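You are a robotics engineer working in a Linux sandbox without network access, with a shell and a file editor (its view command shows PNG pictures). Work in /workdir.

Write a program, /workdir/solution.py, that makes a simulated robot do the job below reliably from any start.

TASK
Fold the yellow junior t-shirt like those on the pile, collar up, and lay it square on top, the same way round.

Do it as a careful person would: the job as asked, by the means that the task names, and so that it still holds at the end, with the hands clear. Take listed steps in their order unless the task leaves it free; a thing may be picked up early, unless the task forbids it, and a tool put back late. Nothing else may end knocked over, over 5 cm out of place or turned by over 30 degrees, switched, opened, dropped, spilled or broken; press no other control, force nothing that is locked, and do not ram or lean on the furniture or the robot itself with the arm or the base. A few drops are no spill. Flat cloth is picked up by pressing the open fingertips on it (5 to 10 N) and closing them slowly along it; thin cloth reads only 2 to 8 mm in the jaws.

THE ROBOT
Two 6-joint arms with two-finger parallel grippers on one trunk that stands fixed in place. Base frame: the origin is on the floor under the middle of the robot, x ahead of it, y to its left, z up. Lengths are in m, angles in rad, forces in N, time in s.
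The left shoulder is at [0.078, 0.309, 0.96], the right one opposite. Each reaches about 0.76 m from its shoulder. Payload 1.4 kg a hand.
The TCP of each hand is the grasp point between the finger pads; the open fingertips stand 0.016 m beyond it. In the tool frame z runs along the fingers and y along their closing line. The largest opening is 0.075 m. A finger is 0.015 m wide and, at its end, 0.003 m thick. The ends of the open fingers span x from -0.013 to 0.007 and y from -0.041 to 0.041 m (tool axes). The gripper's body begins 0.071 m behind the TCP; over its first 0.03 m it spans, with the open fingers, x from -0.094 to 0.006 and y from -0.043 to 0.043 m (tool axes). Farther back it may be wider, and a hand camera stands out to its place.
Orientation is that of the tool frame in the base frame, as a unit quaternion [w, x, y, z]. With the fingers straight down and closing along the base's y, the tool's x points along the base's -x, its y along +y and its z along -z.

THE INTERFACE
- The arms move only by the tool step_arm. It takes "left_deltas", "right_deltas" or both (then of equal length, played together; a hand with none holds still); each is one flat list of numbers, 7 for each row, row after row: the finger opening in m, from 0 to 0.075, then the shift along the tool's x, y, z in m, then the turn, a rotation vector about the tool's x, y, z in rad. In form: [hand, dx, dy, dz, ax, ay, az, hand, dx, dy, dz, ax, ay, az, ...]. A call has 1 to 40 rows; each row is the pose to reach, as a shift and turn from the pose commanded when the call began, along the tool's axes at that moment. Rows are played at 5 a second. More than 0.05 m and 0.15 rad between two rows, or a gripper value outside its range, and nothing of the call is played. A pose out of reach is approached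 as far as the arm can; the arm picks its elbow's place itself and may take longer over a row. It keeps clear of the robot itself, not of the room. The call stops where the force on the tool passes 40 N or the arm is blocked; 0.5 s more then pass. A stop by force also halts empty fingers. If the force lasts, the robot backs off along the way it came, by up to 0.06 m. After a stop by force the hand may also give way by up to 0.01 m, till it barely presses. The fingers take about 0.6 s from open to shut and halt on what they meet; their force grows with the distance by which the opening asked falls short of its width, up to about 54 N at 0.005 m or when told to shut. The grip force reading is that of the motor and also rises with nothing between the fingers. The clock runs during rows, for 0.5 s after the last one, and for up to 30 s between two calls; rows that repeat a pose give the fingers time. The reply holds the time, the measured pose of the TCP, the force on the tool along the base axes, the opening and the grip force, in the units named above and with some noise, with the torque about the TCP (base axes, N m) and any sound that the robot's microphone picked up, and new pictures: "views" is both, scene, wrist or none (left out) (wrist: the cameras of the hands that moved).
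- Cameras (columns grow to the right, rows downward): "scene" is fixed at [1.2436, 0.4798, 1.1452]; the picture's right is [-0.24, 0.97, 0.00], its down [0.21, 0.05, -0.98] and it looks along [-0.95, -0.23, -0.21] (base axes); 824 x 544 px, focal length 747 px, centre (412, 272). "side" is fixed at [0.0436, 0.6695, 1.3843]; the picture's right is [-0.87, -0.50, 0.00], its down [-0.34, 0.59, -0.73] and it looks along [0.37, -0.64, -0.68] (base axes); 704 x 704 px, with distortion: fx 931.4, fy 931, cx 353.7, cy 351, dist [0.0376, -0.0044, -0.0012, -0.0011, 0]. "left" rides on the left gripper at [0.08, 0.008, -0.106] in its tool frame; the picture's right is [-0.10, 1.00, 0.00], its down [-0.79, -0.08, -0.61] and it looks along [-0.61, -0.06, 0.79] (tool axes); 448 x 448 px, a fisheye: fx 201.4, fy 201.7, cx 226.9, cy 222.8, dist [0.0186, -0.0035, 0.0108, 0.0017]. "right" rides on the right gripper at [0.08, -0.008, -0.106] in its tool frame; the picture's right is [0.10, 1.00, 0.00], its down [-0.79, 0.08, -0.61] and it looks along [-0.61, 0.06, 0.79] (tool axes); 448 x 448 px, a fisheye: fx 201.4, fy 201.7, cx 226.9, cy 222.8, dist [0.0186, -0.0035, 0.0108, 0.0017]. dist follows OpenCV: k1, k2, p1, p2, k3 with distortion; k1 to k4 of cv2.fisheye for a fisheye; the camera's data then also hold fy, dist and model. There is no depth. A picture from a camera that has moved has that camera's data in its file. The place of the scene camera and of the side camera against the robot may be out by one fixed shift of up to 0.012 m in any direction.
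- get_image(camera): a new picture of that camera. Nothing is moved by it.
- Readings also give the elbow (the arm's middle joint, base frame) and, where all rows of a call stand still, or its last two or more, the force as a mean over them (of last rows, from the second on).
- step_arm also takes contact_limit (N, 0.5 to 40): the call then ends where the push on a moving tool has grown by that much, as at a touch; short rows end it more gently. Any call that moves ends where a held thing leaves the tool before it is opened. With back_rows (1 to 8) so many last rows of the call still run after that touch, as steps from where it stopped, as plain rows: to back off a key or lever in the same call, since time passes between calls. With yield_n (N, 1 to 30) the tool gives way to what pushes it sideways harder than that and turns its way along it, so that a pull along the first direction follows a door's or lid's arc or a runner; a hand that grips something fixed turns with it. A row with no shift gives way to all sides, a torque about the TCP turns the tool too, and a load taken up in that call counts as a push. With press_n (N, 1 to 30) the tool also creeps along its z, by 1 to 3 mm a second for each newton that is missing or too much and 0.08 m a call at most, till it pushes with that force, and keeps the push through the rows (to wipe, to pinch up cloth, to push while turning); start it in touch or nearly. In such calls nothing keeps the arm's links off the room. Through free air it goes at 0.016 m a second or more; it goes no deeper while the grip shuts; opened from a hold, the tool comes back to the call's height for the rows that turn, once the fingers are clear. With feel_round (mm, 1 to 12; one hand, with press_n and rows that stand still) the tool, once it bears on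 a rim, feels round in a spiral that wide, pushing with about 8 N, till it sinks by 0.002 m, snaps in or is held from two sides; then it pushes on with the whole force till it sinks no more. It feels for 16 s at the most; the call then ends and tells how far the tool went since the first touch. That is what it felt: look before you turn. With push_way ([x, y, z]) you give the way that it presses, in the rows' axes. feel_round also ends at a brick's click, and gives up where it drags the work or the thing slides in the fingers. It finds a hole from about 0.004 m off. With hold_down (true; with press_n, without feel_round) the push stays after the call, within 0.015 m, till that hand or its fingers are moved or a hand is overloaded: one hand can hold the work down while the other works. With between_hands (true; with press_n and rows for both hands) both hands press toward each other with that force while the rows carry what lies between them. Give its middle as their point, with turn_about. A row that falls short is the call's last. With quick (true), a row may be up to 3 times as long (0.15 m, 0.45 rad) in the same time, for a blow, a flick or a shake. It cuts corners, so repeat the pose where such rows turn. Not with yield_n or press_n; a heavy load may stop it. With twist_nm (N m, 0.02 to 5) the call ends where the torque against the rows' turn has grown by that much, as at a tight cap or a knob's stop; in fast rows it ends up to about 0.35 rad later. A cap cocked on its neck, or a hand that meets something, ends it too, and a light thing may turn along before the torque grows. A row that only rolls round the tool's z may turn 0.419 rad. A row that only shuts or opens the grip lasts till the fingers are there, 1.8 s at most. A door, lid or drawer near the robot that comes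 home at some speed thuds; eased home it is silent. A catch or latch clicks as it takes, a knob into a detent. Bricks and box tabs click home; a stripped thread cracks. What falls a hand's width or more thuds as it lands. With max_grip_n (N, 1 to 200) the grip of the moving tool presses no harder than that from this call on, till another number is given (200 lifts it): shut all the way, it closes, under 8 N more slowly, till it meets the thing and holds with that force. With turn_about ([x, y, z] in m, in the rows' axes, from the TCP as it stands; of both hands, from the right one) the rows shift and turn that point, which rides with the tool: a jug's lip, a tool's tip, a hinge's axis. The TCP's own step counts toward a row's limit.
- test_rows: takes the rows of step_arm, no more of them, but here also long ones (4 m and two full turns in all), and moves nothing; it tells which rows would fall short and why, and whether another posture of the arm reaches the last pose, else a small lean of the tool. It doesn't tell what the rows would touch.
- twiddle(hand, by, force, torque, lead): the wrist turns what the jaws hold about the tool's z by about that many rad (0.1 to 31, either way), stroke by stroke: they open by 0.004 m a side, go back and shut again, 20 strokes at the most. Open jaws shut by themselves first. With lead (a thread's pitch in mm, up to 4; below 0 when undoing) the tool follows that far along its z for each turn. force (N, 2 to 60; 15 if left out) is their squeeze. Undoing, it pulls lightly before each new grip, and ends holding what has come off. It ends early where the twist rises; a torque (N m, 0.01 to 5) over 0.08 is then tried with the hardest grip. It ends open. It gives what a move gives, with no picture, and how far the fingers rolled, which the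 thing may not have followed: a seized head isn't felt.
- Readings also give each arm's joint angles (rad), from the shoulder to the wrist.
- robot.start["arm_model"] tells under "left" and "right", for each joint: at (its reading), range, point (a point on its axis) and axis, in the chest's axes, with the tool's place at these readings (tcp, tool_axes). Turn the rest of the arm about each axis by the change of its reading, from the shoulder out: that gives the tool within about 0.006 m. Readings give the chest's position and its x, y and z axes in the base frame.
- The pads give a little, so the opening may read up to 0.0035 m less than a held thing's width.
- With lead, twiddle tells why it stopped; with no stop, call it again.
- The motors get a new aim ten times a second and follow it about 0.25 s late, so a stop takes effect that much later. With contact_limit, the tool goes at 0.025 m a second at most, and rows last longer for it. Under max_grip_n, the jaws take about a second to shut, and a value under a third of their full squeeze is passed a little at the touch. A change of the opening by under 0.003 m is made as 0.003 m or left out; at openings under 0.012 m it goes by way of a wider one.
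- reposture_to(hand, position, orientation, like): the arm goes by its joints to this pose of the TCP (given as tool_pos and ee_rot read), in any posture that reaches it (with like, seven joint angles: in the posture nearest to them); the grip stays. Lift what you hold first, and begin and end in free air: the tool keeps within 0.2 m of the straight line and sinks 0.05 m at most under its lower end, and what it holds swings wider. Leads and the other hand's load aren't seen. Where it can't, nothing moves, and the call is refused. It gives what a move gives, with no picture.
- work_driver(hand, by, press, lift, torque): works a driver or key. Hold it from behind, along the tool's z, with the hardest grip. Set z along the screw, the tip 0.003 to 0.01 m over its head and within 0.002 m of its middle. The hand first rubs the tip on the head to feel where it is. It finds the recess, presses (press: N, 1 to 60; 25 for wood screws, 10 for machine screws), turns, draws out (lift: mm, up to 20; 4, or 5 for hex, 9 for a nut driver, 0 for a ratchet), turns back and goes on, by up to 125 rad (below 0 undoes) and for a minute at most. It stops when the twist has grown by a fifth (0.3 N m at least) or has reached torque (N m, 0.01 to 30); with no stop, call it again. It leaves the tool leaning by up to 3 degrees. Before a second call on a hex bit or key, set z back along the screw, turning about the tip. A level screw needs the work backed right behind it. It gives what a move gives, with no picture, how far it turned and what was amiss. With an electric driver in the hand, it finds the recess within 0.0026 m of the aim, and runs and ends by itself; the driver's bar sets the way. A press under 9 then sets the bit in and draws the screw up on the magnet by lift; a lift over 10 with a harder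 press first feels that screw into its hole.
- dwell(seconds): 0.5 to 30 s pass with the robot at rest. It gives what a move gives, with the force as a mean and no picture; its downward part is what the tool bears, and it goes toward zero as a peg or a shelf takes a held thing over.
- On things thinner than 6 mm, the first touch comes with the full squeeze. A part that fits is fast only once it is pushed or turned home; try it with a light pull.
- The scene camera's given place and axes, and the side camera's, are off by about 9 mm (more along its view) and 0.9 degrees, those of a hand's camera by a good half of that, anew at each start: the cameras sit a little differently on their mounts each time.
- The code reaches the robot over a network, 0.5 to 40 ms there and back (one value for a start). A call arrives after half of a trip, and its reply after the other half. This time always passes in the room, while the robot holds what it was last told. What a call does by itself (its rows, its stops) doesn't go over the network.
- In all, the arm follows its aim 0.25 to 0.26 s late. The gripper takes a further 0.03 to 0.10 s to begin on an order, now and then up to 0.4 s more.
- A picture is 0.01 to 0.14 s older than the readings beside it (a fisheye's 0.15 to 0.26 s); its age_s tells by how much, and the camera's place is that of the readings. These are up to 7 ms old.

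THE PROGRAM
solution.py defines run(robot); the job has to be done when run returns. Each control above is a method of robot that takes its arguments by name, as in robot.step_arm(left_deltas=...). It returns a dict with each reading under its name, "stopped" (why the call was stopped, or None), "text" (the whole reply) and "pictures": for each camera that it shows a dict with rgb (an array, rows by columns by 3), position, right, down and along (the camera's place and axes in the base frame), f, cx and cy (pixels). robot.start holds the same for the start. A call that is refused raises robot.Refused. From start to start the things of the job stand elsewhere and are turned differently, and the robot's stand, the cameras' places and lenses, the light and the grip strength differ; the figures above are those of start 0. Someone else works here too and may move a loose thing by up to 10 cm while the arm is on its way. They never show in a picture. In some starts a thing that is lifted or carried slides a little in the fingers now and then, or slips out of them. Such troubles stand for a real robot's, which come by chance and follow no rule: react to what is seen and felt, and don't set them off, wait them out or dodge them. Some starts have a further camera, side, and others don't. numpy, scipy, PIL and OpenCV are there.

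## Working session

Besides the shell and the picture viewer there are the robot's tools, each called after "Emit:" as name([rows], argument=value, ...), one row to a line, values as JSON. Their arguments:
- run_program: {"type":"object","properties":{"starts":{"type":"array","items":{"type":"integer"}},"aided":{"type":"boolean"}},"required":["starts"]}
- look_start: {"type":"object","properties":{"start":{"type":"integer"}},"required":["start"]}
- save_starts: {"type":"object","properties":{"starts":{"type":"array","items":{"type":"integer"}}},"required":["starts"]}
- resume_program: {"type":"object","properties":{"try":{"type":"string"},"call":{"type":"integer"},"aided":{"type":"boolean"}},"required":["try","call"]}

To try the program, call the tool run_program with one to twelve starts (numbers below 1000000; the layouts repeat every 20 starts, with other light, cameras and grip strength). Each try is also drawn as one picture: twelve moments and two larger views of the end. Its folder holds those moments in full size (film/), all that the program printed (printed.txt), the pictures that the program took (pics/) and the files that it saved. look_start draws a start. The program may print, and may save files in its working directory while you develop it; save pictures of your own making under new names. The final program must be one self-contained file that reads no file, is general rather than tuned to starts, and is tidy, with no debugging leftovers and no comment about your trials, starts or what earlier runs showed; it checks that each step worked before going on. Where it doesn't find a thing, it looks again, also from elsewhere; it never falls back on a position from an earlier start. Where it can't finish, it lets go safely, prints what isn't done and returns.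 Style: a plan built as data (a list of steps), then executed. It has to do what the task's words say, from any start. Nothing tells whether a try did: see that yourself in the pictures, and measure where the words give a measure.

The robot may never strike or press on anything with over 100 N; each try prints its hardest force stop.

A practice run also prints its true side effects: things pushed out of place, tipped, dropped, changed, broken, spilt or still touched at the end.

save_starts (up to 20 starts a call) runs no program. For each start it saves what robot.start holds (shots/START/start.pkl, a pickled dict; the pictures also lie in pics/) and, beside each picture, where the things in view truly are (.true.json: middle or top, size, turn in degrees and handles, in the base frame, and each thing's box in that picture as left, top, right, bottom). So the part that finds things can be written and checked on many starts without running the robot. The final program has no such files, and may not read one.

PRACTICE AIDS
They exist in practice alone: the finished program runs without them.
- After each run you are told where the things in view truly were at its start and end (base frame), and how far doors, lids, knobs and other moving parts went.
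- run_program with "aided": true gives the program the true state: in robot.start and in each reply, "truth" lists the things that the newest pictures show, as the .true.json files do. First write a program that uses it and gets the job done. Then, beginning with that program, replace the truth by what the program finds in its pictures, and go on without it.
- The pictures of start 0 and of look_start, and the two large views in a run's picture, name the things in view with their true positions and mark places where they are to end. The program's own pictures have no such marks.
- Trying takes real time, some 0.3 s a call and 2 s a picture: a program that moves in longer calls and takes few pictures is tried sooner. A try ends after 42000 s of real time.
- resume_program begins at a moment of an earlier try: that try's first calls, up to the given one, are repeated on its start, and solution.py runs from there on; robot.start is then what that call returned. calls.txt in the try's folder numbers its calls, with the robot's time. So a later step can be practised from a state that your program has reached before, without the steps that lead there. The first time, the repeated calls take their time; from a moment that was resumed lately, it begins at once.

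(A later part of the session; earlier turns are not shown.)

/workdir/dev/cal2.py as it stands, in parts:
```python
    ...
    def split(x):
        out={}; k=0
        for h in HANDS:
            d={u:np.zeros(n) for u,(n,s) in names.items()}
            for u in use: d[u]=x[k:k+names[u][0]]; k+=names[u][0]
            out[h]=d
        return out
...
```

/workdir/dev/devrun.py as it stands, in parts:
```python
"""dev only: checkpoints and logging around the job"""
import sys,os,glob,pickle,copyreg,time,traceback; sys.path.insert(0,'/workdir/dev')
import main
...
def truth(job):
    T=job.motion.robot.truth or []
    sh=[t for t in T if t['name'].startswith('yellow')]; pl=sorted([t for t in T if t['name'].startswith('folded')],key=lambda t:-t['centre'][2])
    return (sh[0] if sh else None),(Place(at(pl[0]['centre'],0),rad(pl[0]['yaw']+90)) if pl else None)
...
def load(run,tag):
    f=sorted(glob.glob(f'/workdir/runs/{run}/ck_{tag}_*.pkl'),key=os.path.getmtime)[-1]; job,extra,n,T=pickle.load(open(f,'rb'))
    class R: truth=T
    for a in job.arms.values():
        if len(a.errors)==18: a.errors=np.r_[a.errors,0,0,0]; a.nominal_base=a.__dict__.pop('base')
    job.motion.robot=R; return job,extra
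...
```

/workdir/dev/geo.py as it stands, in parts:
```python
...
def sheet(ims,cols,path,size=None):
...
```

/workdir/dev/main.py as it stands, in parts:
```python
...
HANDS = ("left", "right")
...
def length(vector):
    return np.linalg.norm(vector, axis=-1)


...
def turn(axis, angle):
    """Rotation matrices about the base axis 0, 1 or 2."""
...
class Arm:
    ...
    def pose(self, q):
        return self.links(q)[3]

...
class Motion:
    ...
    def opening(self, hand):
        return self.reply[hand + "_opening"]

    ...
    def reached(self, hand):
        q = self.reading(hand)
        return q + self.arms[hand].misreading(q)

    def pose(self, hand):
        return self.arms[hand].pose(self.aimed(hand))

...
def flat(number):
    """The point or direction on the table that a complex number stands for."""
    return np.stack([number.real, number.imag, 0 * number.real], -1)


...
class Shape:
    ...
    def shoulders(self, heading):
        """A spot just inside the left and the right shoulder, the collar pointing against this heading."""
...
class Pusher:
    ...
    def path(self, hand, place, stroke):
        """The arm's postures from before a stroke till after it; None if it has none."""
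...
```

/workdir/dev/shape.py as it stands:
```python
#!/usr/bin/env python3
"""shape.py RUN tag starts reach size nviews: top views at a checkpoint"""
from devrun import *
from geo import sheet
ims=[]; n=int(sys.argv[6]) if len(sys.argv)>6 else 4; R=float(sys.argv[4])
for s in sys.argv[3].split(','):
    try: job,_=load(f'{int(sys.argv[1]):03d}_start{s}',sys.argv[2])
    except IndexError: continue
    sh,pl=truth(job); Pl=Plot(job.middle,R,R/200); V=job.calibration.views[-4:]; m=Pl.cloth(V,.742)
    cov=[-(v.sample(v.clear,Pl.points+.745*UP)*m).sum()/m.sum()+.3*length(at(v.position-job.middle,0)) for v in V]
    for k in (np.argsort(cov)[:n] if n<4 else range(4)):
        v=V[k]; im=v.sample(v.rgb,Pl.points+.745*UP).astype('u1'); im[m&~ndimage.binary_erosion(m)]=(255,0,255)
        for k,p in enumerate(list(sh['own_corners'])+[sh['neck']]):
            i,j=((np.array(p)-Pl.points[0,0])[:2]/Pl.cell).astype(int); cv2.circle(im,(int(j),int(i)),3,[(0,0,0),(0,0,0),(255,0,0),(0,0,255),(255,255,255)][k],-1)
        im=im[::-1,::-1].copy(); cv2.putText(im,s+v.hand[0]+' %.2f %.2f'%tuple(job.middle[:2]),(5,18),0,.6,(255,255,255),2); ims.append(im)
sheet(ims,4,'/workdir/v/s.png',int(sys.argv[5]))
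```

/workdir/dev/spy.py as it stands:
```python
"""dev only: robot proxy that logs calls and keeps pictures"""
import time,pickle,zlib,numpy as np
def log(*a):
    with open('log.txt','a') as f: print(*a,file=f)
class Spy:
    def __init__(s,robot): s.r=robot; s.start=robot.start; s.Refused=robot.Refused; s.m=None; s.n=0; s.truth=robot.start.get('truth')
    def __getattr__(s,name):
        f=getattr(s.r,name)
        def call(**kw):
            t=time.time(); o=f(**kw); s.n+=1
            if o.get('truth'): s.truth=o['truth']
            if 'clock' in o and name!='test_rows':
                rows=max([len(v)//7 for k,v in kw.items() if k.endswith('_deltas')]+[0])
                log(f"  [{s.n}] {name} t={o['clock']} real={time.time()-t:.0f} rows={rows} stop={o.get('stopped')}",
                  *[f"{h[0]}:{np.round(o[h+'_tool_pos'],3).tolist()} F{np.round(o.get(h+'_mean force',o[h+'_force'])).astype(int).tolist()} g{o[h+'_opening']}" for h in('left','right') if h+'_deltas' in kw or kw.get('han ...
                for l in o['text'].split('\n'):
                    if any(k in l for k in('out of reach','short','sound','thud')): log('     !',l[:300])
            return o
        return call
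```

Emit:
run_program(starts=[16,10,13,1,18,14,6,2,3,5], aided=true)

```text
start 16: the program ran to its end; ended at 296 s after 98 calls; force stops 0; side effects: junior pile was pushed out of place; picture: runs/067_start16/film.png
truly, at the start (base frame, m): yellow junior t-shirt middle [0.409, -0.032, 0.77], its own corners (two of the hem, then the upper outer ends) [[0.375, -0.045, 0.742], [0.421, -0.053, 0.742], [0.47, -0.1, 0.741], [0.378, 0.058, 0.741]], the middle of its top edge [0.466, 0.0, 0.741], 21% lying open; folded yellow t-shirt middle [0.485, -0.338, 0.792], turned -94.0 degrees; folded yellow t-shirt middle [0.484, -0.34, 0.771], turned -92.0 degrees; folded yellow t-shirt middle [0.49, -0.347, 0.75], turned -95.0 degrees
truly, at the end (base frame, m): yellow junior t-shirt middle [0.463, 0.011, 0.751], its own corners (two of the hem, then the upper outer ends) [[0.371, 0.144, 0.749], [0.622, -0.002, 0.75], [0.56, -0.079, 0.767], [0.293, 0.097, 0.744]], the middle of its top edge [0.463, 0.016, 0.766], 40% lying open; folded yellow t-shirt middle [0.433, -0.284, 0.792], turned -39.0 degrees; folded yellow t-shirt middle [0.429, -0.286, 0.771], turned -39.0 degrees; folded yellow t-shirt middle [0.453, -0.293, 0.75], turned -54.0 degrees

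start 10: the program ran to its end; ended at 282 s after 93 calls; force stops 0; side effects: junior pile was pushed out of place; picture: runs/067_start10/film.png
truly, at the start (base frame, m): yellow junior t-shirt middle [0.37, -0.038, 0.77], its own corners (two of the hem, then the upper outer ends) [[0.334, -0.039, 0.742], [0.374, -0.062, 0.742], [0.405, -0.123, 0.741], [0.371, 0.057, 0.741]], the middle of its top edge [0.434, -0.027, 0.741], 20% lying open; folded yellow t-shirt middle [0.43, -0.311, 0.792], turned -92.0 degrees; folded yellow t-shirt middle [0.429, -0.311, 0.771], turned -91.0 degrees; folded yellow t-shirt middle [0.434, -0.319, 0.75], turned -93.0 degrees
truly, at the end (base frame, m): yellow junior t-shirt middle [0.443, -0.003, 0.749], its own corners (two of the hem, then the upper outer ends) [[0.364, 0.157, 0.751], [0.569, -0.054, 0.75], [0.545, -0.163, 0.761], [0.347, 0.166, 0.746]], the middle of its top edge [0.449, -0.01, 0.75], 44% lying open; folded yellow t-shirt middle [0.406, -0.366, 0.792], turned -4.0 degrees; folded yellow t-shirt middle [0.409, -0.367, 0.771], turned -3.0 degrees; folded yellow t-shirt middle [0.415, -0.364, 0.75], turned -6.0 degrees

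start 13: the program ran to its end; ended at 305 s after 103 calls; force stops 0; side effects: junior pile was pushed out of place; picture: runs/067_start13/film.png
truly, at the start (base frame, m): yellow junior t-shirt middle [0.534, 0.145, 0.77], its own corners (two of the hem, then the upper outer ends) [[0.498, 0.152, 0.742], [0.533, 0.12, 0.742], [0.55, 0.055, 0.741], [0.555, 0.238, 0.741]], the middle of its top edge [0.599, 0.142, 0.741], 20% lying open; folded yellow t-shirt middle [0.504, -0.154, 0.792], turned -104.0 degrees; folded yellow t-shirt middle [0.502, -0.159, 0.771], turned -103.0 degrees; folded yellow t-shirt middle [0.507, -0.164, 0.75], turned -105.0 degrees
truly, at the end (base frame, m): yellow junior t-shirt middle [0.463, 0.038, 0.751], its own corners (two of the hem, then the upper outer ends) [[0.416, 0.188, 0.745], [0.597, -0.045, 0.744], [0.544, -0.127, 0.747], [0.393, 0.127, 0.764]], the middle of its top edge [0.487, 0.036, 0.767], 42% lying open; folded yellow t-shirt middle [0.441, -0.314, 0.792], turned -8.0 degrees; folded yellow t-shirt middle [0.445, -0.314, 0.771], turned -6.0 degrees; folded yellow t-shirt middle [0.453, -0.308, 0.75], turned -24.0 degrees

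start 1: the program ran to its end; ended at 318 s after 108 calls; force stops 0; side effects: junior pile was pushed out of place; picture: runs/067_start1/film.png
truly, at the start (base frame, m): yellow junior t-shirt middle [0.387, -0.19, 0.77], its own corners (two of the hem, then the upper outer ends) [[0.351, -0.183, 0.742], [0.386, -0.215, 0.742], [0.403, -0.28, 0.741], [0.408, -0.097, 0.741]], the middle of its top edge [0.452, -0.192, 0.741], 21% lying open; folded yellow t-shirt middle [0.47, -0.466, 0.792], turned -83.0 degrees; folded yellow t-shirt middle [0.471, -0.461, 0.771], turned -82.0 degrees; folded yellow t-shirt middle [0.478, -0.468, 0.75], turned -85.0 degrees
truly, at the end (base frame, m): yellow junior t-shirt middle [0.437, 0.034, 0.751], its own corners (two of the hem, then the upper outer ends) [[0.422, 0.12, 0.748], [0.583, -0.002, 0.751], [0.554, -0.1, 0.744], [0.314, 0.123, 0.774]], the middle of its top edge [0.454, 0.037, 0.766], 41% lying open; folded yellow t-shirt middle [0.439, -0.326, 0.792], turned -3.0 degrees; folded yellow t-shirt middle [0.44, -0.327, 0.771], turned -2.0 degrees; folded yellow t-shirt middle [0.447, -0.327, 0.75], turned -6.0 degrees

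start 18: the program ran to its end; ended at 304 s after 95 calls; force stops 0; side effects: none; picture: runs/067_start18/film.png
truly, at the start (base frame, m): yellow junior t-shirt middle [0.371, 0.094, 0.77], its own corners (two of the hem, then the upper outer ends) [[0.343, 0.07, 0.742], [0.39, 0.079, 0.742], [0.452, 0.052, 0.741], [0.31, 0.168, 0.741]], the middle of its top edge [0.412, 0.145, 0.741], 21% lying open; folded yellow t-shirt middle [0.639, -0.129, 0.792], turned -19.0 degrees; folded yellow t-shirt middle [0.642, -0.133, 0.771], turned -18.0 degrees; folded yellow t-shirt middle [0.649, -0.129, 0.75], turned -21.0 degrees
truly, at the end (base frame, m): yellow junior t-shirt middle [0.468, 0.182, 0.75], its own corners (two of the hem, then the upper outer ends) [[0.442, 0.325, 0.744], [0.601, 0.071, 0.746], [0.593, 0.043, 0.77], [0.449, 0.368, 0.746]], the middle of its top edge [0.458, 0.182, 0.753], 40% lying open; folded yellow t-shirt middle [0.598, -0.152, 0.792], turned -15.0 degrees; folded yellow t-shirt middle [0.601, -0.155, 0.771], turned -13.0 degrees; folded yellow t-shirt middle [0.608, -0.157, 0.75], turned -22.0 degrees

start 14: the program ran to its end; ended at 269 s after 83 calls; force stops 0; side effects: junior pile was pushed out of place; junior tee is still touched; picture: runs/067_start14/film.png
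truly, at the start (base frame, m): yellow junior t-shirt middle [0.286, -0.206, 0.77], its own corners (two of the hem, then the upper outer ends) [[0.251, -0.215, 0.742], [0.297, -0.229, 0.742], [0.34, -0.281, 0.741], [0.265, -0.113, 0.741]], the middle of its top edge [0.346, -0.18, 0.741], 21% lying open; folded yellow t-shirt middle [0.291, -0.421, 0.792], turned -77.0 degrees; folded yellow t-shirt middle [0.29, -0.417, 0.771], turned -76.0 degrees; folded yellow t-shirt middle [0.298, -0.42, 0.75], turned -79.0 degrees
truly, at the end (base frame, m): yellow junior t-shirt middle [0.508, 0.084, 0.747], its own corners (two of the hem, then the upper outer ends) [[0.681, 0.193, 0.75], [0.62, -0.081, 0.756], [0.382, -0.066, 0.742], [0.456, 0.269, 0.741]], the middle of its top edge [0.336, 0.139, 0.748], 71% lying open; folded yellow t-shirt middle [0.384, -0.32, 0.75], turned -21.0 degrees; folded yellow t-shirt middle [0.383, -0.321, 0.771], turned -20.0 degrees; folded yellow t-shirt middle [0.388, -0.323, 0.792], turned -18.0 degrees

start 6: the program ran to its end; ended at 429 s after 132 calls; force stops 0; side effects: junior pile was pushed out of place; picture: runs/067_start6/film.png
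truly, at the start (base frame, m): yellow junior t-shirt middle [0.441, 0.092, 0.77], its own corners (two of the hem, then the upper outer ends) [[0.41, 0.074, 0.742], [0.457, 0.073, 0.742], [0.513, 0.035, 0.741], [0.395, 0.176, 0.741]], the middle of its top edge [0.491, 0.134, 0.741], 21% lying open
truly, at the end (base frame, m): yellow junior t-shirt middle [0.519, 0.272, 0.748], its own corners (two of the hem, then the upper outer ends) [[0.692, 0.365, 0.746], [0.623, 0.103, 0.754], [0.395, 0.117, 0.742], [0.441, 0.463, 0.753]], the middle of its top edge [0.326, 0.331, 0.742], 73% lying open; folded yellow t-shirt middle [0.622, -0.078, 0.792], turned -78.0 degrees; folded yellow t-shirt middle [0.62, -0.081, 0.771], turned -79.0 degrees; folded yellow t-shirt middle [0.652, -0.077, 0.75], turned -79.0 degrees

start 2: the program ran to its end; ended at 233 s after 81 calls; force stops 0; side effects: junior pile was pushed out of place; picture: runs/067_start2/film.png
truly, at the start (base frame, m): yellow junior t-shirt middle [0.389, 0.029, 0.77], its own corners (two of the hem, then the upper outer ends) [[0.353, 0.024, 0.742], [0.397, 0.006, 0.742], [0.436, -0.049, 0.741], [0.376, 0.124, 0.741]], the middle of its top edge [0.451, 0.051, 0.741], 20% lying open; folded yellow t-shirt middle [0.436, -0.319, 0.792], turned -114.0 degrees; folded yellow t-shirt middle [0.433, -0.317, 0.771], turned -113.0 degrees; folded yellow t-shirt middle [0.436, -0.323, 0.75], turned -115.0 degrees
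truly, at the end (base frame, m): yellow junior t-shirt middle [0.455, 0.012, 0.752], its own corners (two of the hem, then the upper outer ends) [[0.37, 0.148, 0.753], [0.601, 0.003, 0.745], [0.598, -0.064, 0.768], [0.298, 0.068, 0.757]], the middle of its top edge [0.464, 0.027, 0.754], 38% lying open; folded yellow t-shirt middle [0.44, -0.283, 0.792], turned -31.0 degrees; folded yellow t-shirt middle [0.436, -0.286, 0.771], turned -30.0 degrees; folded yellow t-shirt middle [0.449, -0.292, 0.75], turned -38.0 degrees

start 3: the program ran to its end; ended at 408 s after 130 calls; force stops 0; side effects: junior pile was pushed out of place; picture: runs/067_start3/film.png
truly, at the start (base frame, m): yellow junior t-shirt middle [0.59, -0.16, 0.77], its own corners (two of the hem, then the upper outer ends) [[0.555, -0.171, 0.742], [0.601, -0.181, 0.742], [0.648, -0.231, 0.741], [0.563, -0.068, 0.741]], the middle of its top edge [0.648, -0.13, 0.741], 21% lying open; folded yellow t-shirt middle [0.514, -0.533, 0.792], turned -102.0 degrees; folded yellow t-shirt middle [0.512, -0.54, 0.771], turned -101.0 degrees
truly, at the end (base frame, m): yellow junior t-shirt middle [0.484, -0.021, 0.756], its own corners (two of the hem, then the upper outer ends) [[0.477, 0.104, 0.745], [0.578, -0.152, 0.742], [0.51, -0.129, 0.756], [0.462, 0.175, 0.755]], the middle of its top edge [0.465, -0.019, 0.752], 36% lying open; folded yellow t-shirt middle [0.441, -0.358, 0.792], turned -13.0 degrees; folded yellow t-shirt middle [0.448, -0.36, 0.771], turned -12.0 degrees; folded yellow t-shirt middle [0.45, -0.35, 0.75], turned -21.0 degrees

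start 5: the program ran to its end; ended at 336 s after 116 calls; force stops 0; side effects: junior pile was pushed out of place; picture: runs/067_start5/film.png
truly, at the start (base frame, m): yellow junior t-shirt middle [0.426, -0.106, 0.77], its own corners (two of the hem, then the upper outer ends) [[0.39, -0.107, 0.742], [0.432, -0.129, 0.742], [0.464, -0.189, 0.741], [0.423, -0.01, 0.741]], the middle of its top edge [0.49, -0.091, 0.741], 21% lying open; folded yellow t-shirt middle [0.467, -0.351, 0.792], turned -78.0 degrees; folded yellow t-shirt middle [0.467, -0.347, 0.771], turned -77.0 degrees; folded yellow t-shirt middle [0.475, -0.35, 0.75], turned -80.0 degrees
truly, at the end (base frame, m): yellow junior t-shirt middle [0.458, 0.017, 0.751], its own corners (two of the hem, then the upper outer ends) [[0.399, 0.157, 0.752], [0.629, -0.033, 0.746], [0.6, -0.076, 0.756], [0.301, 0.087, 0.741]], the middle of its top edge [0.463, 0.063, 0.753], 45% lying open; folded yellow t-shirt middle [0.44, -0.284, 0.792], turned -37.0 degrees; folded yellow t-shirt middle [0.438, -0.287, 0.771], turned -37.0 degrees; folded yellow t-shirt middle [0.443, -0.288, 0.75], turned -40.0 degrees
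```

```bash
cd /workdir; for s in 16 10 13 1 18 14 6 2 3 5; do echo "=== $s"; egrep -v "^  \[|== CK|^     !" runs/067_start$s/log.txt | sed -n '/fetch_pile/,$p' | cut -c1-260 | egrep -v "^ +(File|\^|~)|truth open" | tail -22; done | cut -c1-200 | sed 's/np.float64//g; s/np.int64//g; s/array//g' | head -220
```

```text
=== 16
  pile (0.440 -0.286 43) true (0.441 -0.289 43) (0.438 -0.294 44) (0.463 -0.307 30)
   stroke right Stroke(face=(1), side=(-0.04433333333333334), distance=(0.024), slant=(-0.2)) Place(middle=([ 0.425, -0.267,  0.   ]), heading=(0.9
  pile (0.429 -0.275 46) true (0.430 -0.278 47) (0.427 -0.282 48) (0.452 -0.292 35)
   stroke right Stroke(face=(2), side=(-0.0465), distance=(0.012), slant=(-0.2)) Place(middle=([ 0.419, -0.282,  0.   ]), heading=(0.93742641122025
  pile (0.429 -0.277 48) true (0.429 -0.279 49) (0.426 -0.282 49) (0.452 -0.292 35)
   stroke left Stroke(face=(2), side=(-0.0465), distance=(0.012), slant=(-0.2)) Place(middle=([ 0.419, -0.285,  0.   ]), heading=(0.959856334935425
  pile (0.428 -0.275 48) true (0.429 -0.279 49) (0.426 -0.282 49) (0.452 -0.292 35)
   stroke right Stroke(face=(2), side=(-0.0465), distance=(0.012), slant=(-0.2)) Place(middle=([ 0.419, -0.283,  0.   ]), heading=(0.96526972233295
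  pile (0.428 -0.277 48) true (0.429 -0.280 49) (0.426 -0.283 49) (0.452 -0.292 35)
   stroke left Stroke(face=(3), side=(-0.03325), distance=(0.012), slant=(-0.2)) Place(middle=([ 0.436, -0.287,  0.   ]), heading=(0.93732457544592
  pile (0.431 -0.279 51) true (0.433 -0.284 51) (0.429 -0.286 51) (0.453 -0.293 36)
>> fold_in_half
   width 0.211 tension 0.001
   width 0.231 tension 0.007
   width 0.251 tension 0.017
>> fold_onto_pile
>> FAILED Setback('the print does not show') Traceback (most recent call last):
    for n in names: log('>>',n); getattr(job,n)()
    raise Setback("the print does not show")
main.Setback: the print does not show

mem 288 cpu 38
=== 10
  pile (0.437 -0.373 42) true (0.438 -0.373 43) (0.435 -0.378 44) (0.442 -0.377 40)
   stroke right Stroke(face=(2), side=(-0.0465), distance=(0.06), slant=(-0.2)) Place(middle=([ 0.398, -0.419,  0.   ]), heading=(1.372282967496358
  pile (0.416 -0.411 62) true (0.417 -0.411 62) (0.413 -0.414 64) (0.419 -0.411 60)
   stroke right Stroke(face=(2), side=(-0.0465), distance=(0.024), slant=(-0.2)) Place(middle=([ 0.403, -0.431,  0.   ]), heading=(1.33761429550621
  pile (0.418 -0.424 61) true (0.419 -0.423 61) (0.414 -0.427 63) (0.420 -0.424 59)
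   stroke right Stroke(face=(2), side=(-0.03875), distance=(0.036000000000000004), slant=(-0.2)) Place(middle=([ 0.399, -0.455,  0.   ]), heading=(
  pile (0.402 -0.449 77) true (0.405 -0.448 78) (0.412 -0.450 79) (0.414 -0.447 76)
   stroke right Stroke(face=(0), side=(-0.031000000000000003), distance=(0.084), slant=(0.2)) Place(middle=([ 0.401, -0.363,  0.   ]), heading=(1.4
  pile (0.402 -0.372 89) true (0.405 -0.374 89) (0.405 -0.373 90) (0.411 -0.372 88)
   stroke right Stroke(face=(0), side=(0.0465), distance=(0.012), slant=(0.2)) Place(middle=([ 0.4 , -0.36,  0.  ]), heading=(1.4351518652365494))
  pile (0.403 -0.365 85) true (0.406 -0.366 86) (0.409 -0.367 87) (0.415 -0.364 84)
>> fold_in_half
   width 0.209 tension 0.004
   width 0.229 tension 0.007
   width 0.249 tension 0.010
>> fold_onto_pile
>> FAILED Setback('the print does not show') Traceback (most recent call last):
    for n in names: log('>>',n); getattr(job,n)()
    raise Setback("the print does not show")
main.Setback: the print does not show

mem 250 cpu 31
=== 13
  pile (0.501 -0.176 48) true (0.499 -0.182 48) (0.496 -0.184 49) (0.510 -0.195 35)
   stroke right Stroke(face=(3), side=(-0.0665), distance=(0.012), slant=(-0.2)) Place(middle=([ 0.509, -0.185,  0.   ]), heading=(0.99600575852148
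  pile (0.508 -0.184 50) true (0.505 -0.187 51) (0.501 -0.189 52) (0.516 -0.199 38)
   stroke left Stroke(face=(2), side=(-0.031000000000000003), distance=(0.06), slant=(-0.2)) Place(middle=([ 0.471, -0.232,  0.   ]), heading=(1.36
  pile (0.485 -0.220 66) true (0.485 -0.226 66) (0.482 -0.227 67) (0.500 -0.225 50)
   stroke left Stroke(face=(2), side=(0.007749999999999993), distance=(0.096), slant=(-0.2)) Place(middle=([ 0.438, -0.306,  0.   ]), heading=(1.37
  pile (0.442 -0.306 85) true (0.442 -0.308 85) (0.444 -0.308 86) (0.456 -0.301 69)
   stroke left Stroke(face=(2), side=(0.0465), distance=(0.012), slant=(-0.2)) Place(middle=([ 0.438, -0.317,  0.   ]), heading=(1.433727450411294)
  pile (0.443 -0.307 83) true (0.442 -0.311 84) (0.445 -0.311 85) (0.455 -0.304 67)
   stroke left Stroke(face=(2), side=(0.0465), distance=(0.012), slant=(-0.2)) Place(middle=([ 0.439, -0.318,  0.   ]), heading=(1.4088216264729103
  pile (0.442 -0.310 82) true (0.441 -0.314 82) (0.445 -0.314 84) (0.453 -0.308 66)
>> fold_in_half
   width 0.205 tension -0.000
   width 0.225 tension 0.005
   width 0.245 tension 0.014
>> fold_onto_pile
>> FAILED Setback('the print does not show') Traceback (most recent call last):
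    for n in names: log('>>',n); getattr(job,n)()
    raise Setback("the print does not show")
main.Setback: the print does not show

mem 247 cpu 29
=== 1
  pile (0.436 -0.308 39) true (0.437 -0.311 40) (0.434 -0.315 41) (0.442 -0.315 38)
   stroke right Stroke(face=(0), side=(-0.0465), distance=(0.036000000000000004), slant=(0.0)) Place(middle=([ 0.46 , -0.282,  0.   ]), heading=(0.
  pile (0.459 -0.285 54) true (0.458 -0.287 55) (0.454 -0.290 56) (0.458 -0.292 52)
   stroke left Stroke(face=(2), side=(-0.03875), distance=(0.048), slant=(-0.2)) Place(middle=([ 0.432, -0.326,  0.   ]), heading=(1.39732889349375
  pile (0.455 -0.316 57) true (0.456 -0.319 58) (0.451 -0.322 59) (0.455 -0.323 55)
   stroke right Stroke(face=(2), side=(-0.0465), distance=(0.036000000000000004), slant=(-0.2)) Place(middle=([ 0.435, -0.347,  0.   ]), heading=(1
  pile (0.449 -0.338 65) true (0.450 -0.340 66) (0.447 -0.342 67) (0.449 -0.343 62)
   stroke right Stroke(face=(2), side=(-0.02325), distance=(0.036000000000000004), slant=(-0.2)) Place(middle=([ 0.431, -0.37 ,  0.   ]), heading=(
  pile (0.437 -0.365 76) true (0.438 -0.368 77) (0.444 -0.370 78) (0.444 -0.370 74)
   stroke right Stroke(face=(0), side=(-0.031000000000000003), distance=(0.048), slant=(0.2)) Place(middle=([ 0.438, -0.316,  0.   ]), heading=(1.3
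  pile (0.437 -0.323 87) true (0.439 -0.326 87) (0.440 -0.327 88) (0.447 -0.327 84)
>> fold_in_half
   width 0.208 tension 0.000
   width 0.228 tension 0.009
   width 0.248 tension 0.017
>> fold_onto_pile
>> FAILED Setback('the print does not show') Traceback (most recent call last):
    for n in names: log('>>',n); getattr(job,n)()
    raise Setback("the print does not show")
main.Setback: the print does not show

mem 293 cpu 38
=== 18
  pile (0.623 -0.115 98) true (0.628 -0.118 99) (0.627 -0.124 101) (0.636 -0.123 92)
   stroke right Stroke(face=(0), side=(0.0465), distance=(0.048), slant=(0.2)) Place(middle=([ 0.619, -0.067,  0.   ]), heading=(1.2130886594757735
  pile (0.623 -0.072 76) true (0.628 -0.074 76) (0.629 -0.079 79) (0.638 -0.081 70)
   stroke left Stroke(face=(2), side=(0.02325), distance=(0.096), slant=(-0.2)) Place(middle=([ 0.58, -0.16,  0.  ]), heading=(1.3165377669935012))
  pile (0.595 -0.143 75) true (0.599 -0.146 76) (0.602 -0.148 77) (0.610 -0.150 68)
   stroke left Stroke(face=(2), side=(0.0), distance=(0.024), slant=(0.0)) Place(middle=([ 0.588, -0.166,  0.   ]), heading=(1.3018097182389283))
  pile (0.593 -0.148 75) true (0.599 -0.150 76) (0.601 -0.153 77) (0.608 -0.155 68)
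   stroke left Stroke(face=(2), side=(-0.007750000000000003), distance=(0.012), slant=(0.2)) Place(middle=([ 0.592, -0.16 ,  0.   ]), heading=(1.27
  pile (0.593 -0.149 75) true (0.598 -0.151 76) (0.601 -0.154 77) (0.608 -0.156 68)
   stroke left Stroke(face=(2), side=(-0.007750000000000003), distance=(0.012), slant=(0.2)) Place(middle=([ 0.592, -0.161,  0.   ]), heading=(1.27
  pile (0.594 -0.150 74) true (0.598 -0.152 75) (0.601 -0.155 77) (0.608 -0.157 68)
>> fold_in_half
   width 0.212 tension 0.006
   width 0.232 tension 0.009
   width 0.252 tension 0.020
>> fold_onto_pile
>> FAILED Setback('the print does not show') Traceback (most recent call last):
    for n in names: log('>>',n); getattr(job,n)()
    raise Setback("the print does not show")
main.Setback: the print does not show

mem 256 cpu 27
=== 14
>> fetch_pile
   stroke right Stroke(face=(3), side=(0.03325), distance=(0.036000000000000004), slant=(0.2)) Place(middle=([ 0.3  , -0.468,  0.   ]), heading=(-0
  pile (0.297 -0.464 0) true (0.296 -0.460 1) (0.298 -0.455 -1) (0.303 -0.458 -2)
   stroke right Stroke(face=(1), side=(0.03325), distance=(0.096), slant=(-0.2)) Place(middle=([ 0.325, -0.37 ,  0.   ]), heading=(-0.2040083492731
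  pile (0.320 -0.389 -12) true (0.320 -0.384 -11) (0.322 -0.383 -13) (0.326 -0.385 -14)
   stroke right Stroke(face=(1), side=(-0.011083333333333339), distance=(0.084), slant=(-0.2)) Place(middle=([ 0.338, -0.305,  0.   ]), heading=(0.
  pile (0.329 -0.320 14) true (0.330 -0.316 14) (0.331 -0.304 12) (0.337 -0.305 12)
   stroke left Stroke(face=(3), side=(-0.03325), distance=(0.096), slant=(0.2)) Place(middle=([ 0.379, -0.404,  0.   ]), heading=(0.444968780612751
  pile (0.382 -0.400 33) true (0.383 -0.397 33) (0.380 -0.396 32) (0.386 -0.396 32)
   stroke right Stroke(face=(1), side=(-0.0665), distance=(0.036000000000000004), slant=(-0.2)) Place(middle=([ 0.361, -0.37 ,  0.   ]), heading=(1
  pile (0.362 -0.372 56) true (0.365 -0.369 56) (0.358 -0.367 54) (0.362 -0.364 55)
   stroke right Stroke(face=(0), side=(-0.02325), distance=(0.06), slant=(0.0)) Place(middle=([ 0.39 , -0.319,  0.   ]), heading=(1.181496517768927
  pile (0.385 -0.326 72) true (0.388 -0.323 72) (0.383 -0.321 70) (0.384 -0.320 69)
>> fold_in_half
>> FAILED Setback('the left hand holds too little cloth') in fold_in_half
    self.hang_and_lay(*self.shirt.shoulders(self.heading), SHOULDERS, IN_HALF, self.half_site)
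    self.take(spots, hold.jaws)
    self.check_hold(least)
    raise Setback(f"the {hand} hand holds too little cloth")
main.Setback: the left hand holds too little cloth

mem 273 cpu 38
=== 6
  pile (0.670 -0.125 -4) true (0.669 -0.127 -3) (0.667 -0.129 -4) (0.684 -0.075 7)
   stroke right Stroke(face=(1), side=(-0.02216666666666667), distance=(0.072), slant=(0.2)) Place(middle=([ 0.659, -0.052,  0.   ]), heading=(-0.0
  pile (0.661 -0.062 -1) true (0.659 -0.064 -1) (0.656 -0.065 -2) (0.681 -0.059 7)
   stroke left Stroke(face=(3), side=(0.0), distance=(0.072), slant=(-0.2)) Place(middle=([ 0.653, -0.134,  0.   ]), heading=(0.18394776874066823))
  pile (0.660 -0.121 9) true (0.659 -0.123 9) (0.656 -0.123 8) (0.681 -0.109 16)
   stroke right Stroke(face=(1), side=(0.011083333333333324), distance=(0.072), slant=(0.2)) Place(middle=([ 0.646, -0.049,  0.   ]), heading=(-0.1
  pile (0.654 -0.066 -13) true (0.653 -0.067 -12) (0.651 -0.070 -13) (0.678 -0.066 -5)
   stroke left Stroke(face=(3), side=(-0.02216666666666667), distance=(0.072), slant=(-0.2)) Place(middle=([ 0.64 , -0.138,  0.   ]), heading=(0.22
  pile (0.652 -0.129 9) true (0.652 -0.130 9) (0.649 -0.130 9) (0.673 -0.113 15)
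   stroke right Stroke(face=(1), side=(0.011083333333333324), distance=(0.072), slant=(0.2)) Place(middle=([ 0.638, -0.058,  0.   ]), heading=(-0.1
  pile (0.647 -0.073 -11) true (0.646 -0.074 -11) (0.643 -0.081 -11) (0.670 -0.074 -4)
   stroke left Stroke(face=(3), side=(0.0), distance=(0.096), slant=(-0.2)) Place(middle=([ 0.623, -0.168,  0.   ]), heading=(0.07643884070264878))
  pile (0.644 -0.151 1) true (0.642 -0.153 1) (0.640 -0.158 1) (0.664 -0.124 7)
   stroke right Stroke(face=(1), side=(-0.03325), distance=(0.084), slant=(0.2)) Place(middle=([ 0.619, -0.07 ,  0.   ]), heading=(0.19451241208094
  pile (0.623 -0.077 11) true (0.622 -0.078 12) (0.620 -0.081 11) (0.652 -0.077 11)
>> FAILED Setback('the pile is not where it should be') 
    for n in names: log('>>',n); getattr(job,n)()
    self.push_pile(Pusher(self.arms, self.table, self.pile_site, Pusher.BARE, Outline(flat(self.shirt.rim[::25]))))
    raise Setback("the pile is not where it should be")
main.Setback: the pile is not where it should be

mem 262 cpu 26
=== 2
>> fetch_pile
   stroke right Stroke(face=(3), side=(-0.0665), distance=(0.048), slant=(-0.2)) Place(middle=([ 0.42 , -0.368,  0.   ]), heading=(0.18139030522761
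  pile (0.427 -0.360 5) true (0.428 -0.360 6) (0.428 -0.355 7) (0.435 -0.362 4)
   stroke right Stroke(face=(1), side=(-0.0665), distance=(0.06), slant=(-0.2)) Place(middle=([ 0.411, -0.303,  0.   ]), heading=(0.856585539046948
  pile (0.415 -0.307 39) true (0.417 -0.310 40) (0.414 -0.314 41) (0.425 -0.324 32)
   stroke right Stroke(face=(0), side=(-0.0465), distance=(0.036000000000000004), slant=(-0.2)) Place(middle=([ 0.443, -0.284,  0.   ]), heading=(1
  pile (0.437 -0.281 59) true (0.440 -0.283 59) (0.436 -0.286 60) (0.449 -0.292 52)
>> fold_in_half
   width 0.197 tension 0.003
   width 0.217 tension 0.013
>> fold_onto_pile
>> FAILED Setback('the print does not show') Traceback (most recent call last):
    for n in names: log('>>',n); getattr(job,n)()
    raise Setback("the print does not show")
main.Setback: the print does not show

mem 265 cpu 33
=== 3
   stroke right Stroke(face=(1), side=(-0.03325), distance=(0.024), slant=(0.2)) Place(middle=([ 0.451, -0.258,  0.   ]), heading=(0.35724846922091
  pile (0.458 -0.262 25) true (0.454 -0.262 25) (0.453 -0.267 26) (0.462 -0.266 25)
   stroke right Stroke(face=(3), side=(-0.0665), distance=(0.036000000000000004), slant=(-0.2)) Place(middle=([ 0.475, -0.295,  0.   ]), heading=(0
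  pile (0.472 -0.292 47) true (0.469 -0.290 47) (0.466 -0.295 49) (0.474 -0.290 48)
   stroke left Stroke(face=(2), side=(-0.0465), distance=(0.084), slant=(0.0)) Place(middle=([ 0.436, -0.366,  0.   ]), heading=(1.4095322290788306
  pile (0.440 -0.358 72) true (0.438 -0.355 72) (0.441 -0.358 73) (0.447 -0.339 66)
   stroke right Stroke(face=(2), side=(-0.0465), distance=(0.012), slant=(-0.2)) Place(middle=([ 0.435, -0.369,  0.   ]), heading=(1.37520830185360
  pile (0.442 -0.377 73) true (0.440 -0.375 73) (0.443 -0.377 74) (0.449 -0.359 67)
   stroke right Stroke(face=(0), side=(-0.0465), distance=(0.024), slant=(0.2)) Place(middle=([ 0.443, -0.353,  0.   ]), heading=(1.355709025880131
  pile (0.443 -0.359 78) true (0.441 -0.358 77) (0.448 -0.360 78) (0.450 -0.350 69)
>> fold_in_half
   width 0.184 tension 0.006
   width 0.204 tension 0.008
   width 0.224 tension 0.005
   width 0.244 tension 0.017
>> fold_onto_pile
>> FAILED Setback('the print does not show') Traceback (most recent call last):
    for n in names: log('>>',n); getattr(job,n)()
    raise Setback("the print does not show")
main.Setback: the print does not show

mem 267 cpu 30
=== 5
   stroke left Stroke(face=(2), side=(-0.0465), distance=(0.012), slant=(-0.2)) Place(middle=([ 0.425, -0.291,  0.   ]), heading=(0.920063345146669
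  pile (0.433 -0.284 46) true (0.432 -0.286 46) (0.431 -0.291 46) (0.438 -0.290 45)
   stroke right Stroke(face=(0), side=(-0.0465), distance=(0.012), slant=(-0.2)) Place(middle=([ 0.443, -0.277,  0.   ]), heading=(0.92052036874112
  pile (0.441 -0.277 52) true (0.441 -0.278 52) (0.439 -0.282 53) (0.444 -0.283 50)
   stroke left Stroke(face=(2), side=(-0.0465), distance=(0.012), slant=(-0.2)) Place(middle=([ 0.433, -0.285,  0.   ]), heading=(1.042289127540761
  pile (0.441 -0.278 52) true (0.441 -0.280 52) (0.439 -0.284 53) (0.444 -0.285 50)
   stroke left Stroke(face=(2), side=(-0.0465), distance=(0.012), slant=(-0.2)) Place(middle=([ 0.433, -0.287,  0.   ]), heading=(1.033977164661465
  pile (0.441 -0.278 52) true (0.441 -0.280 52) (0.439 -0.284 53) (0.444 -0.285 50)
   stroke right Stroke(face=(2), side=(-0.0465), distance=(0.012), slant=(-0.2)) Place(middle=([ 0.433, -0.287,  0.   ]), heading=(1.03698056252728
  pile (0.441 -0.284 52) true (0.440 -0.284 53) (0.438 -0.287 53) (0.443 -0.288 50)
>> fold_in_half
   width 0.209 tension 0.003
   width 0.229 tension 0.001
   width 0.249 tension 0.003
   width 0.269 tension 0.012
>> fold_onto_pile
>> FAILED Setback('the print does not show') Traceback (most recent call last):
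```

```bash
cd /workdir && rm -f v/s.png && cd dev && python3 shape.py 67 half 16,10,13,1,18,2,3,5 .28 400 1 && ls ../v/s.png
```

```text
../v/s.png
```

View /workdir/v/s.png

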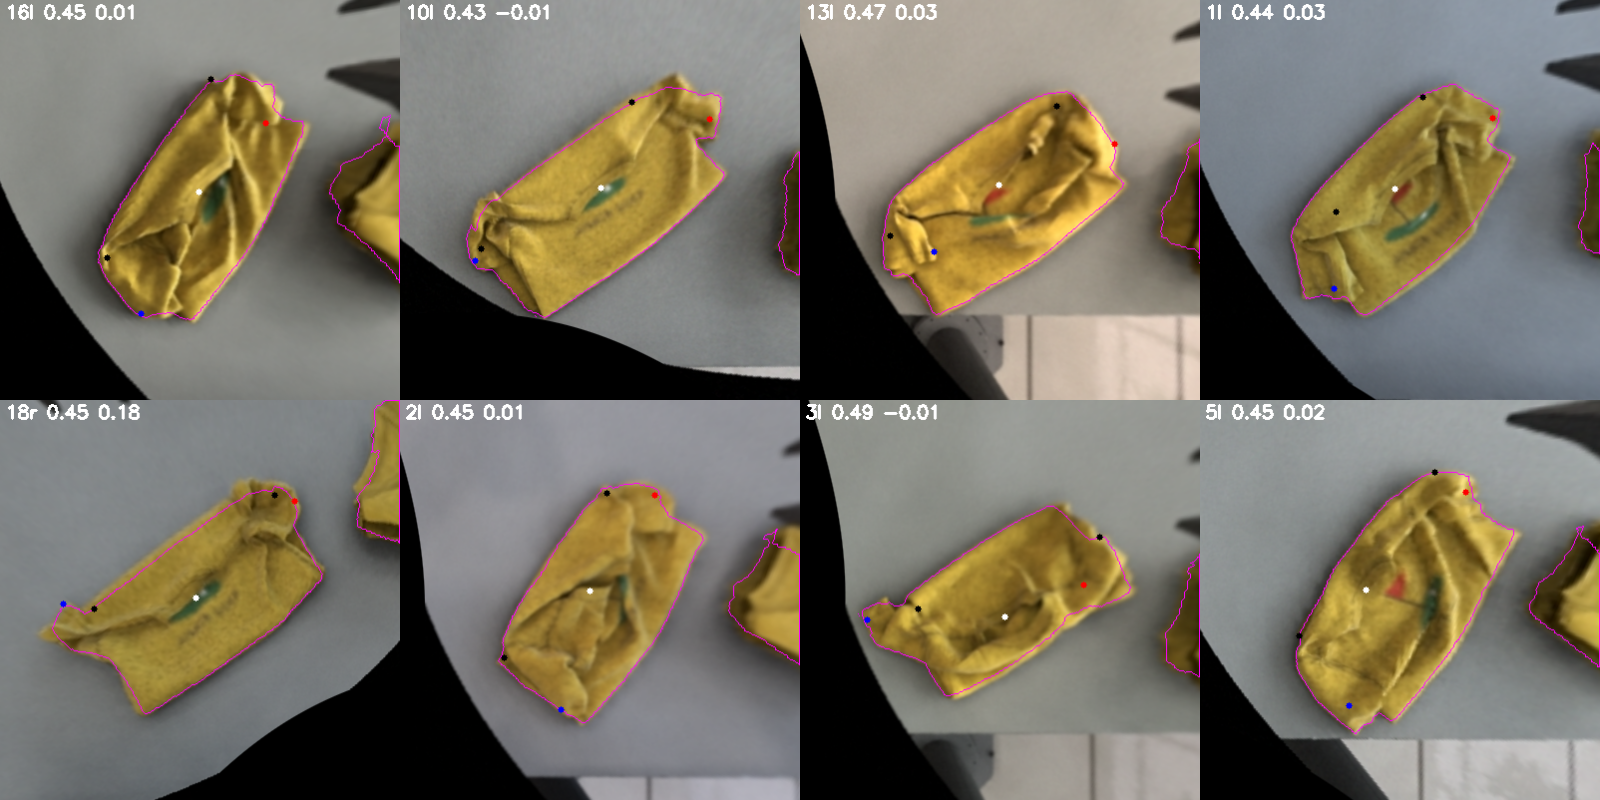

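```bash
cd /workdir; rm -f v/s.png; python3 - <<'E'
import sys,glob; sys.path.insert(0,'/workdir/dev')
from geo import *
ims=[]
for s in (16,10,13,1,18,2,3,5):
    f=sorted(glob.glob(f'/workdir/runs/067_start{s}/pics/*scene.png'))[-1]
    im=np.array(Image.open(f).convert('RGB'))[60:544,170:654].copy(); cv2.putText(im,str(s),(5,25),0,.9,(255,0,255),2); ims.append(im)
sheet(ims,4,'/workdir/v/s.png',400)
E
```

```text
(no output)
```

View /workdir/v/s.png

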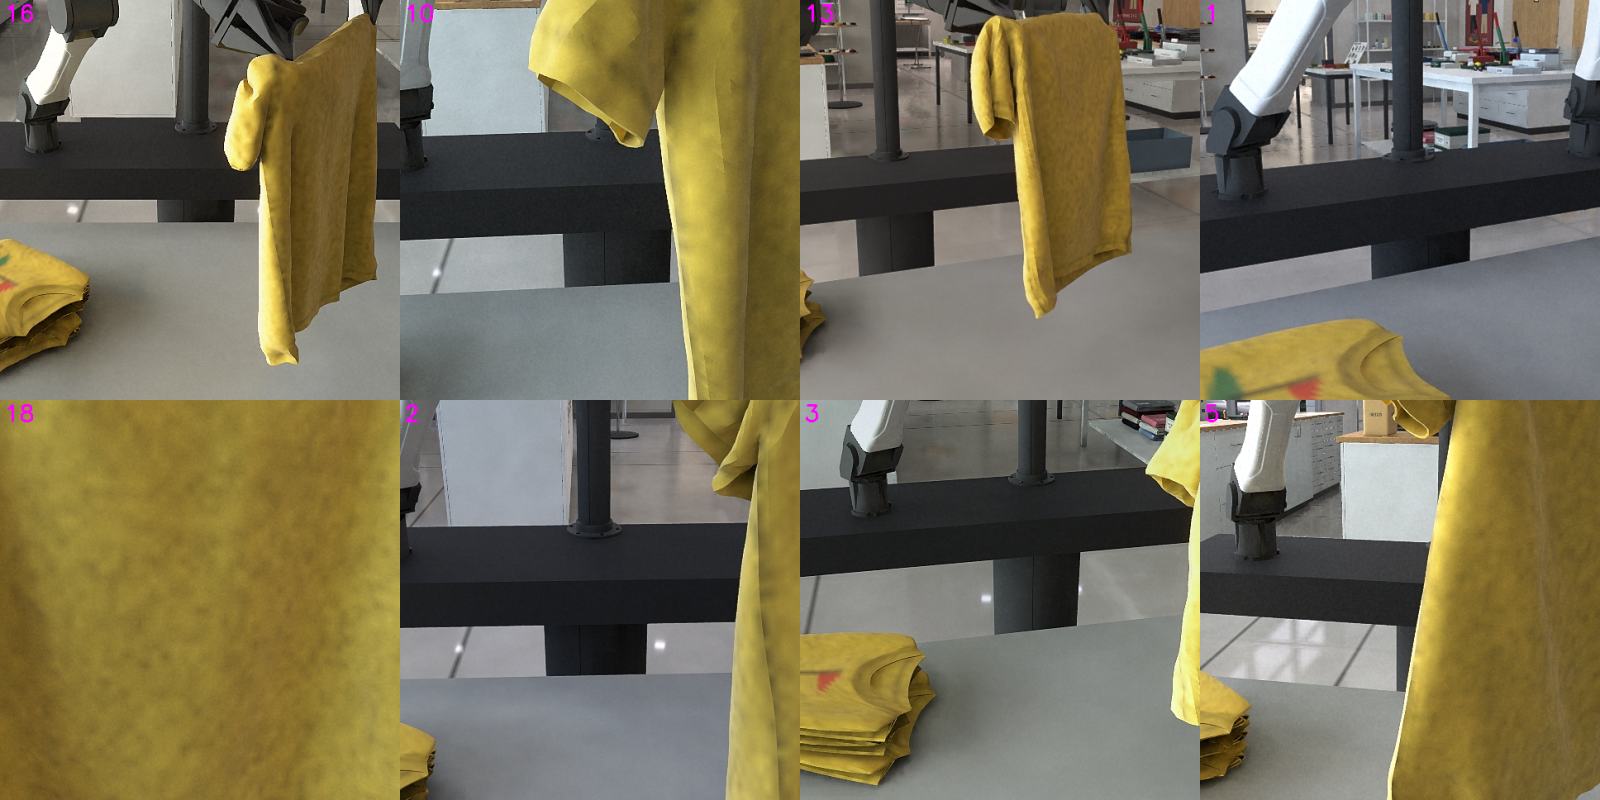

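```bash
cd /workdir/dev && cat > /tmp/h.py <<'E'
import sys; sys.path.insert(0,'/workdir/dev')
from devrun import *
for s in (16,10,13,1,18,2,3,5):
    fs=sorted(glob.glob(f'/workdir/runs/067_start{s}/ck_hang*'),key=os.path.getmtime); tag=fs[-1].split('ck_')[1].split('_')[0]
    j0,_=load(f'067_start{s}','shoulders'); sh0=truth(j0)[0]; sp=j0.shirt.shoulders(j0.heading); N0=np.array(sh0['neck'])
    job,_=load(f'067_start{s}',tag); sh,pl=truth(job); m=job.motion
    T=[m.arms[h].pose(m.reached(h)).tip for h in HANDS]; c=(T[0]+T[1])/2; Rm=turn(2,job.half_site.heading)
    print(s,'spots',*[((p-N0)@turn(2,j0.heading))[:2] for p in sp],'w %.3f'%length(T[0]-T[1]),[m.opening(h) for h in HANDS],'neck',(sh['neck']-c)@Rm,'hem',*((np.array(sh['own_corners'][:2])-c)@Rm))
    job,_=load(f'067_start{s}','half'); sh,pl=truth(job); A=job.half_site
    print('    half: neck',((sh['neck']-A.middle)@Rm)[:2],'hem',*((np.array(sh['own_corners'][:2])-A.middle)@Rm)[:,:2],'rim along %.3f %.3f'%(((flat(job.shirt.rim)-A.middle)@Rm)[:,0].min(),((flat(job.shirt.rim)-A.middle)@Rm)[:,0].max()))
E
python3 /tmp/h.py; grep -B1 -A3 "^\[[123]\]" ../runs/045_start16/log.txt | cut -c1-200 | head -30; grep "T own" ../runs/032_start16/log.txt | head -8
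```

```text
16 spots [0.074 0.112] [ 0.071 -0.1  ] w 0.234 [0.002, 0.0036] neck [-0.032 -0.007 -0.047] hem [ 0.051  0.083 -0.331] [ 0.039 -0.13  -0.314]
    half: neck [ 0.01  -0.021] hem [0.062 0.128] [ 0.086 -0.162] rim along -0.094 0.091
10 spots [0.07  0.099] [ 0.065 -0.11 ] w 0.239 [0.003, 0.0033] neck [-0.024  0.002 -0.052] hem [ 0.043  0.148 -0.328] [ 0.044 -0.119 -0.33 ]
    half: neck [0.013 0.003] hem [0.039 0.189] [ 0.086 -0.102] rim along -0.096 0.087
13 spots [0.084 0.099] [ 0.08  -0.106] w 0.231 [0.0032, 0.0022] neck [-0.028  0.001 -0.053] hem [ 0.045  0.124 -0.323] [ 0.051 -0.121 -0.314]
    half: neck [0.019 0.006] hem [0.048 0.171] [ 0.063 -0.123] rim along -0.099 0.097
1 spots [0.081 0.101] [ 0.075 -0.107] w 0.231 [0.0025, 0.0025] neck [-0.039  0.005 -0.045] hem [ 0.025  0.059 -0.315] [ 0.057 -0.132 -0.309]
    half: neck [0.022 0.002] hem [0.058 0.083] [ 0.086 -0.117] rim along -0.091 0.097
18 spots [0.066 0.108] [ 0.072 -0.104] w 0.232 [0.0036, 0.0034] neck [-0.007  0.001 -0.051] hem [ 0.052  0.088 -0.33 ] [ 0.072 -0.13  -0.305]
    half: neck [ 0.016 -0.009] hem [0.085 0.118] [ 0.069 -0.182] rim along -0.085 0.110
2 spots [0.081 0.102] [ 0.076 -0.095] w 0.204 [0.002, 0.0032] neck [-0.017  0.001 -0.051] hem [ 0.06   0.074 -0.328] [ 0.04  -0.17  -0.297]
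    half: neck [ 0.019 -0.016] hem [0.065 0.131] [ 0.078 -0.142] rim along -0.095 0.093
3 spots [0.095 0.088] [ 0.094 -0.096] w 0.227 [0.0034, 0.0021] neck [ 0.001  0.013 -0.091] hem [ 0.048  0.068 -0.305] [ 0.022 -0.181 -0.247]
    half: neck [-0.008  0.007] hem [0.073 0.1  ] [ 0.009 -0.167] rim along -0.079 0.113
5 spots [0.077 0.079] [ 0.07 -0.13] w 0.257 [0.0016, 0.0031] neck [-0.031  0.021 -0.042] hem [ 0.029  0.097 -0.351] [-0.001 -0.184 -0.307]
    half: neck [0.048 0.006] hem [0.089 0.112] [ 0.065 -0.185] rim along -0.098 0.101
restored 0.000527791686752904 /workdir/runs/032_start16/state.pkl
[1]  t=101.1 real=14 rows=13 stop=None
     left [0.482 0.228 1.162] err [ 3. -2. -6.] rot 1.5 F [3.88, -1.17, 2.95] open 0.0022 47.2
     right [0.664 0.04  1.162] err [-6.  1. -6.] rot 1.6 F [-5.68, -3.53, -2.82] open 0.0022 50.2
      T own [[0.464, 0.261, 0.807], [0.652, 0.065, 0.78], [0.711, -0.008, 1.087], [0.484, 0.274, 1.075]] neck [0.543, 0.116, 1.153] open 0.16 top 1.194
[2]  t=107.1 real=26 rows=26 stop=None
     left [0.418 0.175 0.76 ] err [-4.  2.  5.] rot 1.1 F [-1.6, -0.9, 1.3] open 0.0022 46.9
     right [ 0.611 -0.019  0.76 ] err [-2. -2.  5.] rot 0.8 F [-9.5, -5.6, 0.5] open 0.002 49.7
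      T own [[0.404, 0.215, 0.744], [0.637, 0.019, 0.747], [0.6, -0.102, 0.747], [0.346, 0.131, 0.747]] neck [0.502, 0.06, 0.782] open 0.5 top 0.798
[3] open t=108.2 real=5 rows=3 stop=None
     left [0.421 0.174 0.762] err [-1.  0.  4.] rot 0.7 F [-5.6, 2.9, 1.3] open 0.0304 0.2
     right [ 0.615 -0.017  0.763] err [1. 1. 5.] rot 0.5 F [-2.1, 0.0, 0.3] open 0.03 0.1
      T own [[0.404, 0.215, 0.744], [0.637, 0.019, 0.747], [0.6, -0.102, 0.747], [0.345, 0.131, 0.747]] neck [0.549, 0.108, 0.767] open 0.51 top 0.781
      T own [[0.688, 0.156, 0.77], [0.69, -0.102, 0.76], [0.416, -0.152, 0.762], [0.4, 0.156, 0.754]] neck [0.345, 0.04, 0.742] open 0.78 top 0.78
      T own [[0.688, 0.156, 0.77], [0.69, -0.102, 0.76], [0.416, -0.151, 0.762], [0.398, 0.156, 0.743]] neck [0.344, 0.04, 0.742] open 0.78 top 0.78
      T own [[0.688, 0.157, 0.77], [0.689, -0.103, 0.759], [0.413, -0.152, 0.762], [0.396, 0.154, 0.742]] neck [0.346, 0.042, 0.751] open 0.77 top 0.78
      T own [[0.581, 0.195, 0.832], [0.57, -0.075, 0.801], [0.577, -0.144, 1.098], [0.585, 0.184, 1.104]] neck [0.493, 0.035, 1.173] open 0.17 top 1.214
      T own [[0.595, 0.198, 0.838], [0.58, -0.066, 0.805], [0.579, -0.155, 1.098], [0.59, 0.2, 1.113]] neck [0.505, 0.035, 1.19] open 0.17 top 1.219
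      T own [[0.659, 0.195, 0.744], [0.659, -0.11, 0.747], [0.345, -0.195, 0.755], [0.353, 0.241, 0.759]] neck [0.251, 0.032, 0.759] open 0.94 top 0.779
      T own [[0.659, 0.195, 0.744], [0.659, -0.11, 0.747], [0.345, -0.195, 0.754], [0.351, 0.242, 0.759]] neck [0.241, 0.031, 0.742] open 0.96 top 0.768
```

```bash
cd /workdir && rm -f v/s.png && cd dev && python3 shape.py 67 shoulders 16,10,13,1,18,2,3,5,14 .3 400 1 && ls ../v/s.png
```

```text
../v/s.png
```

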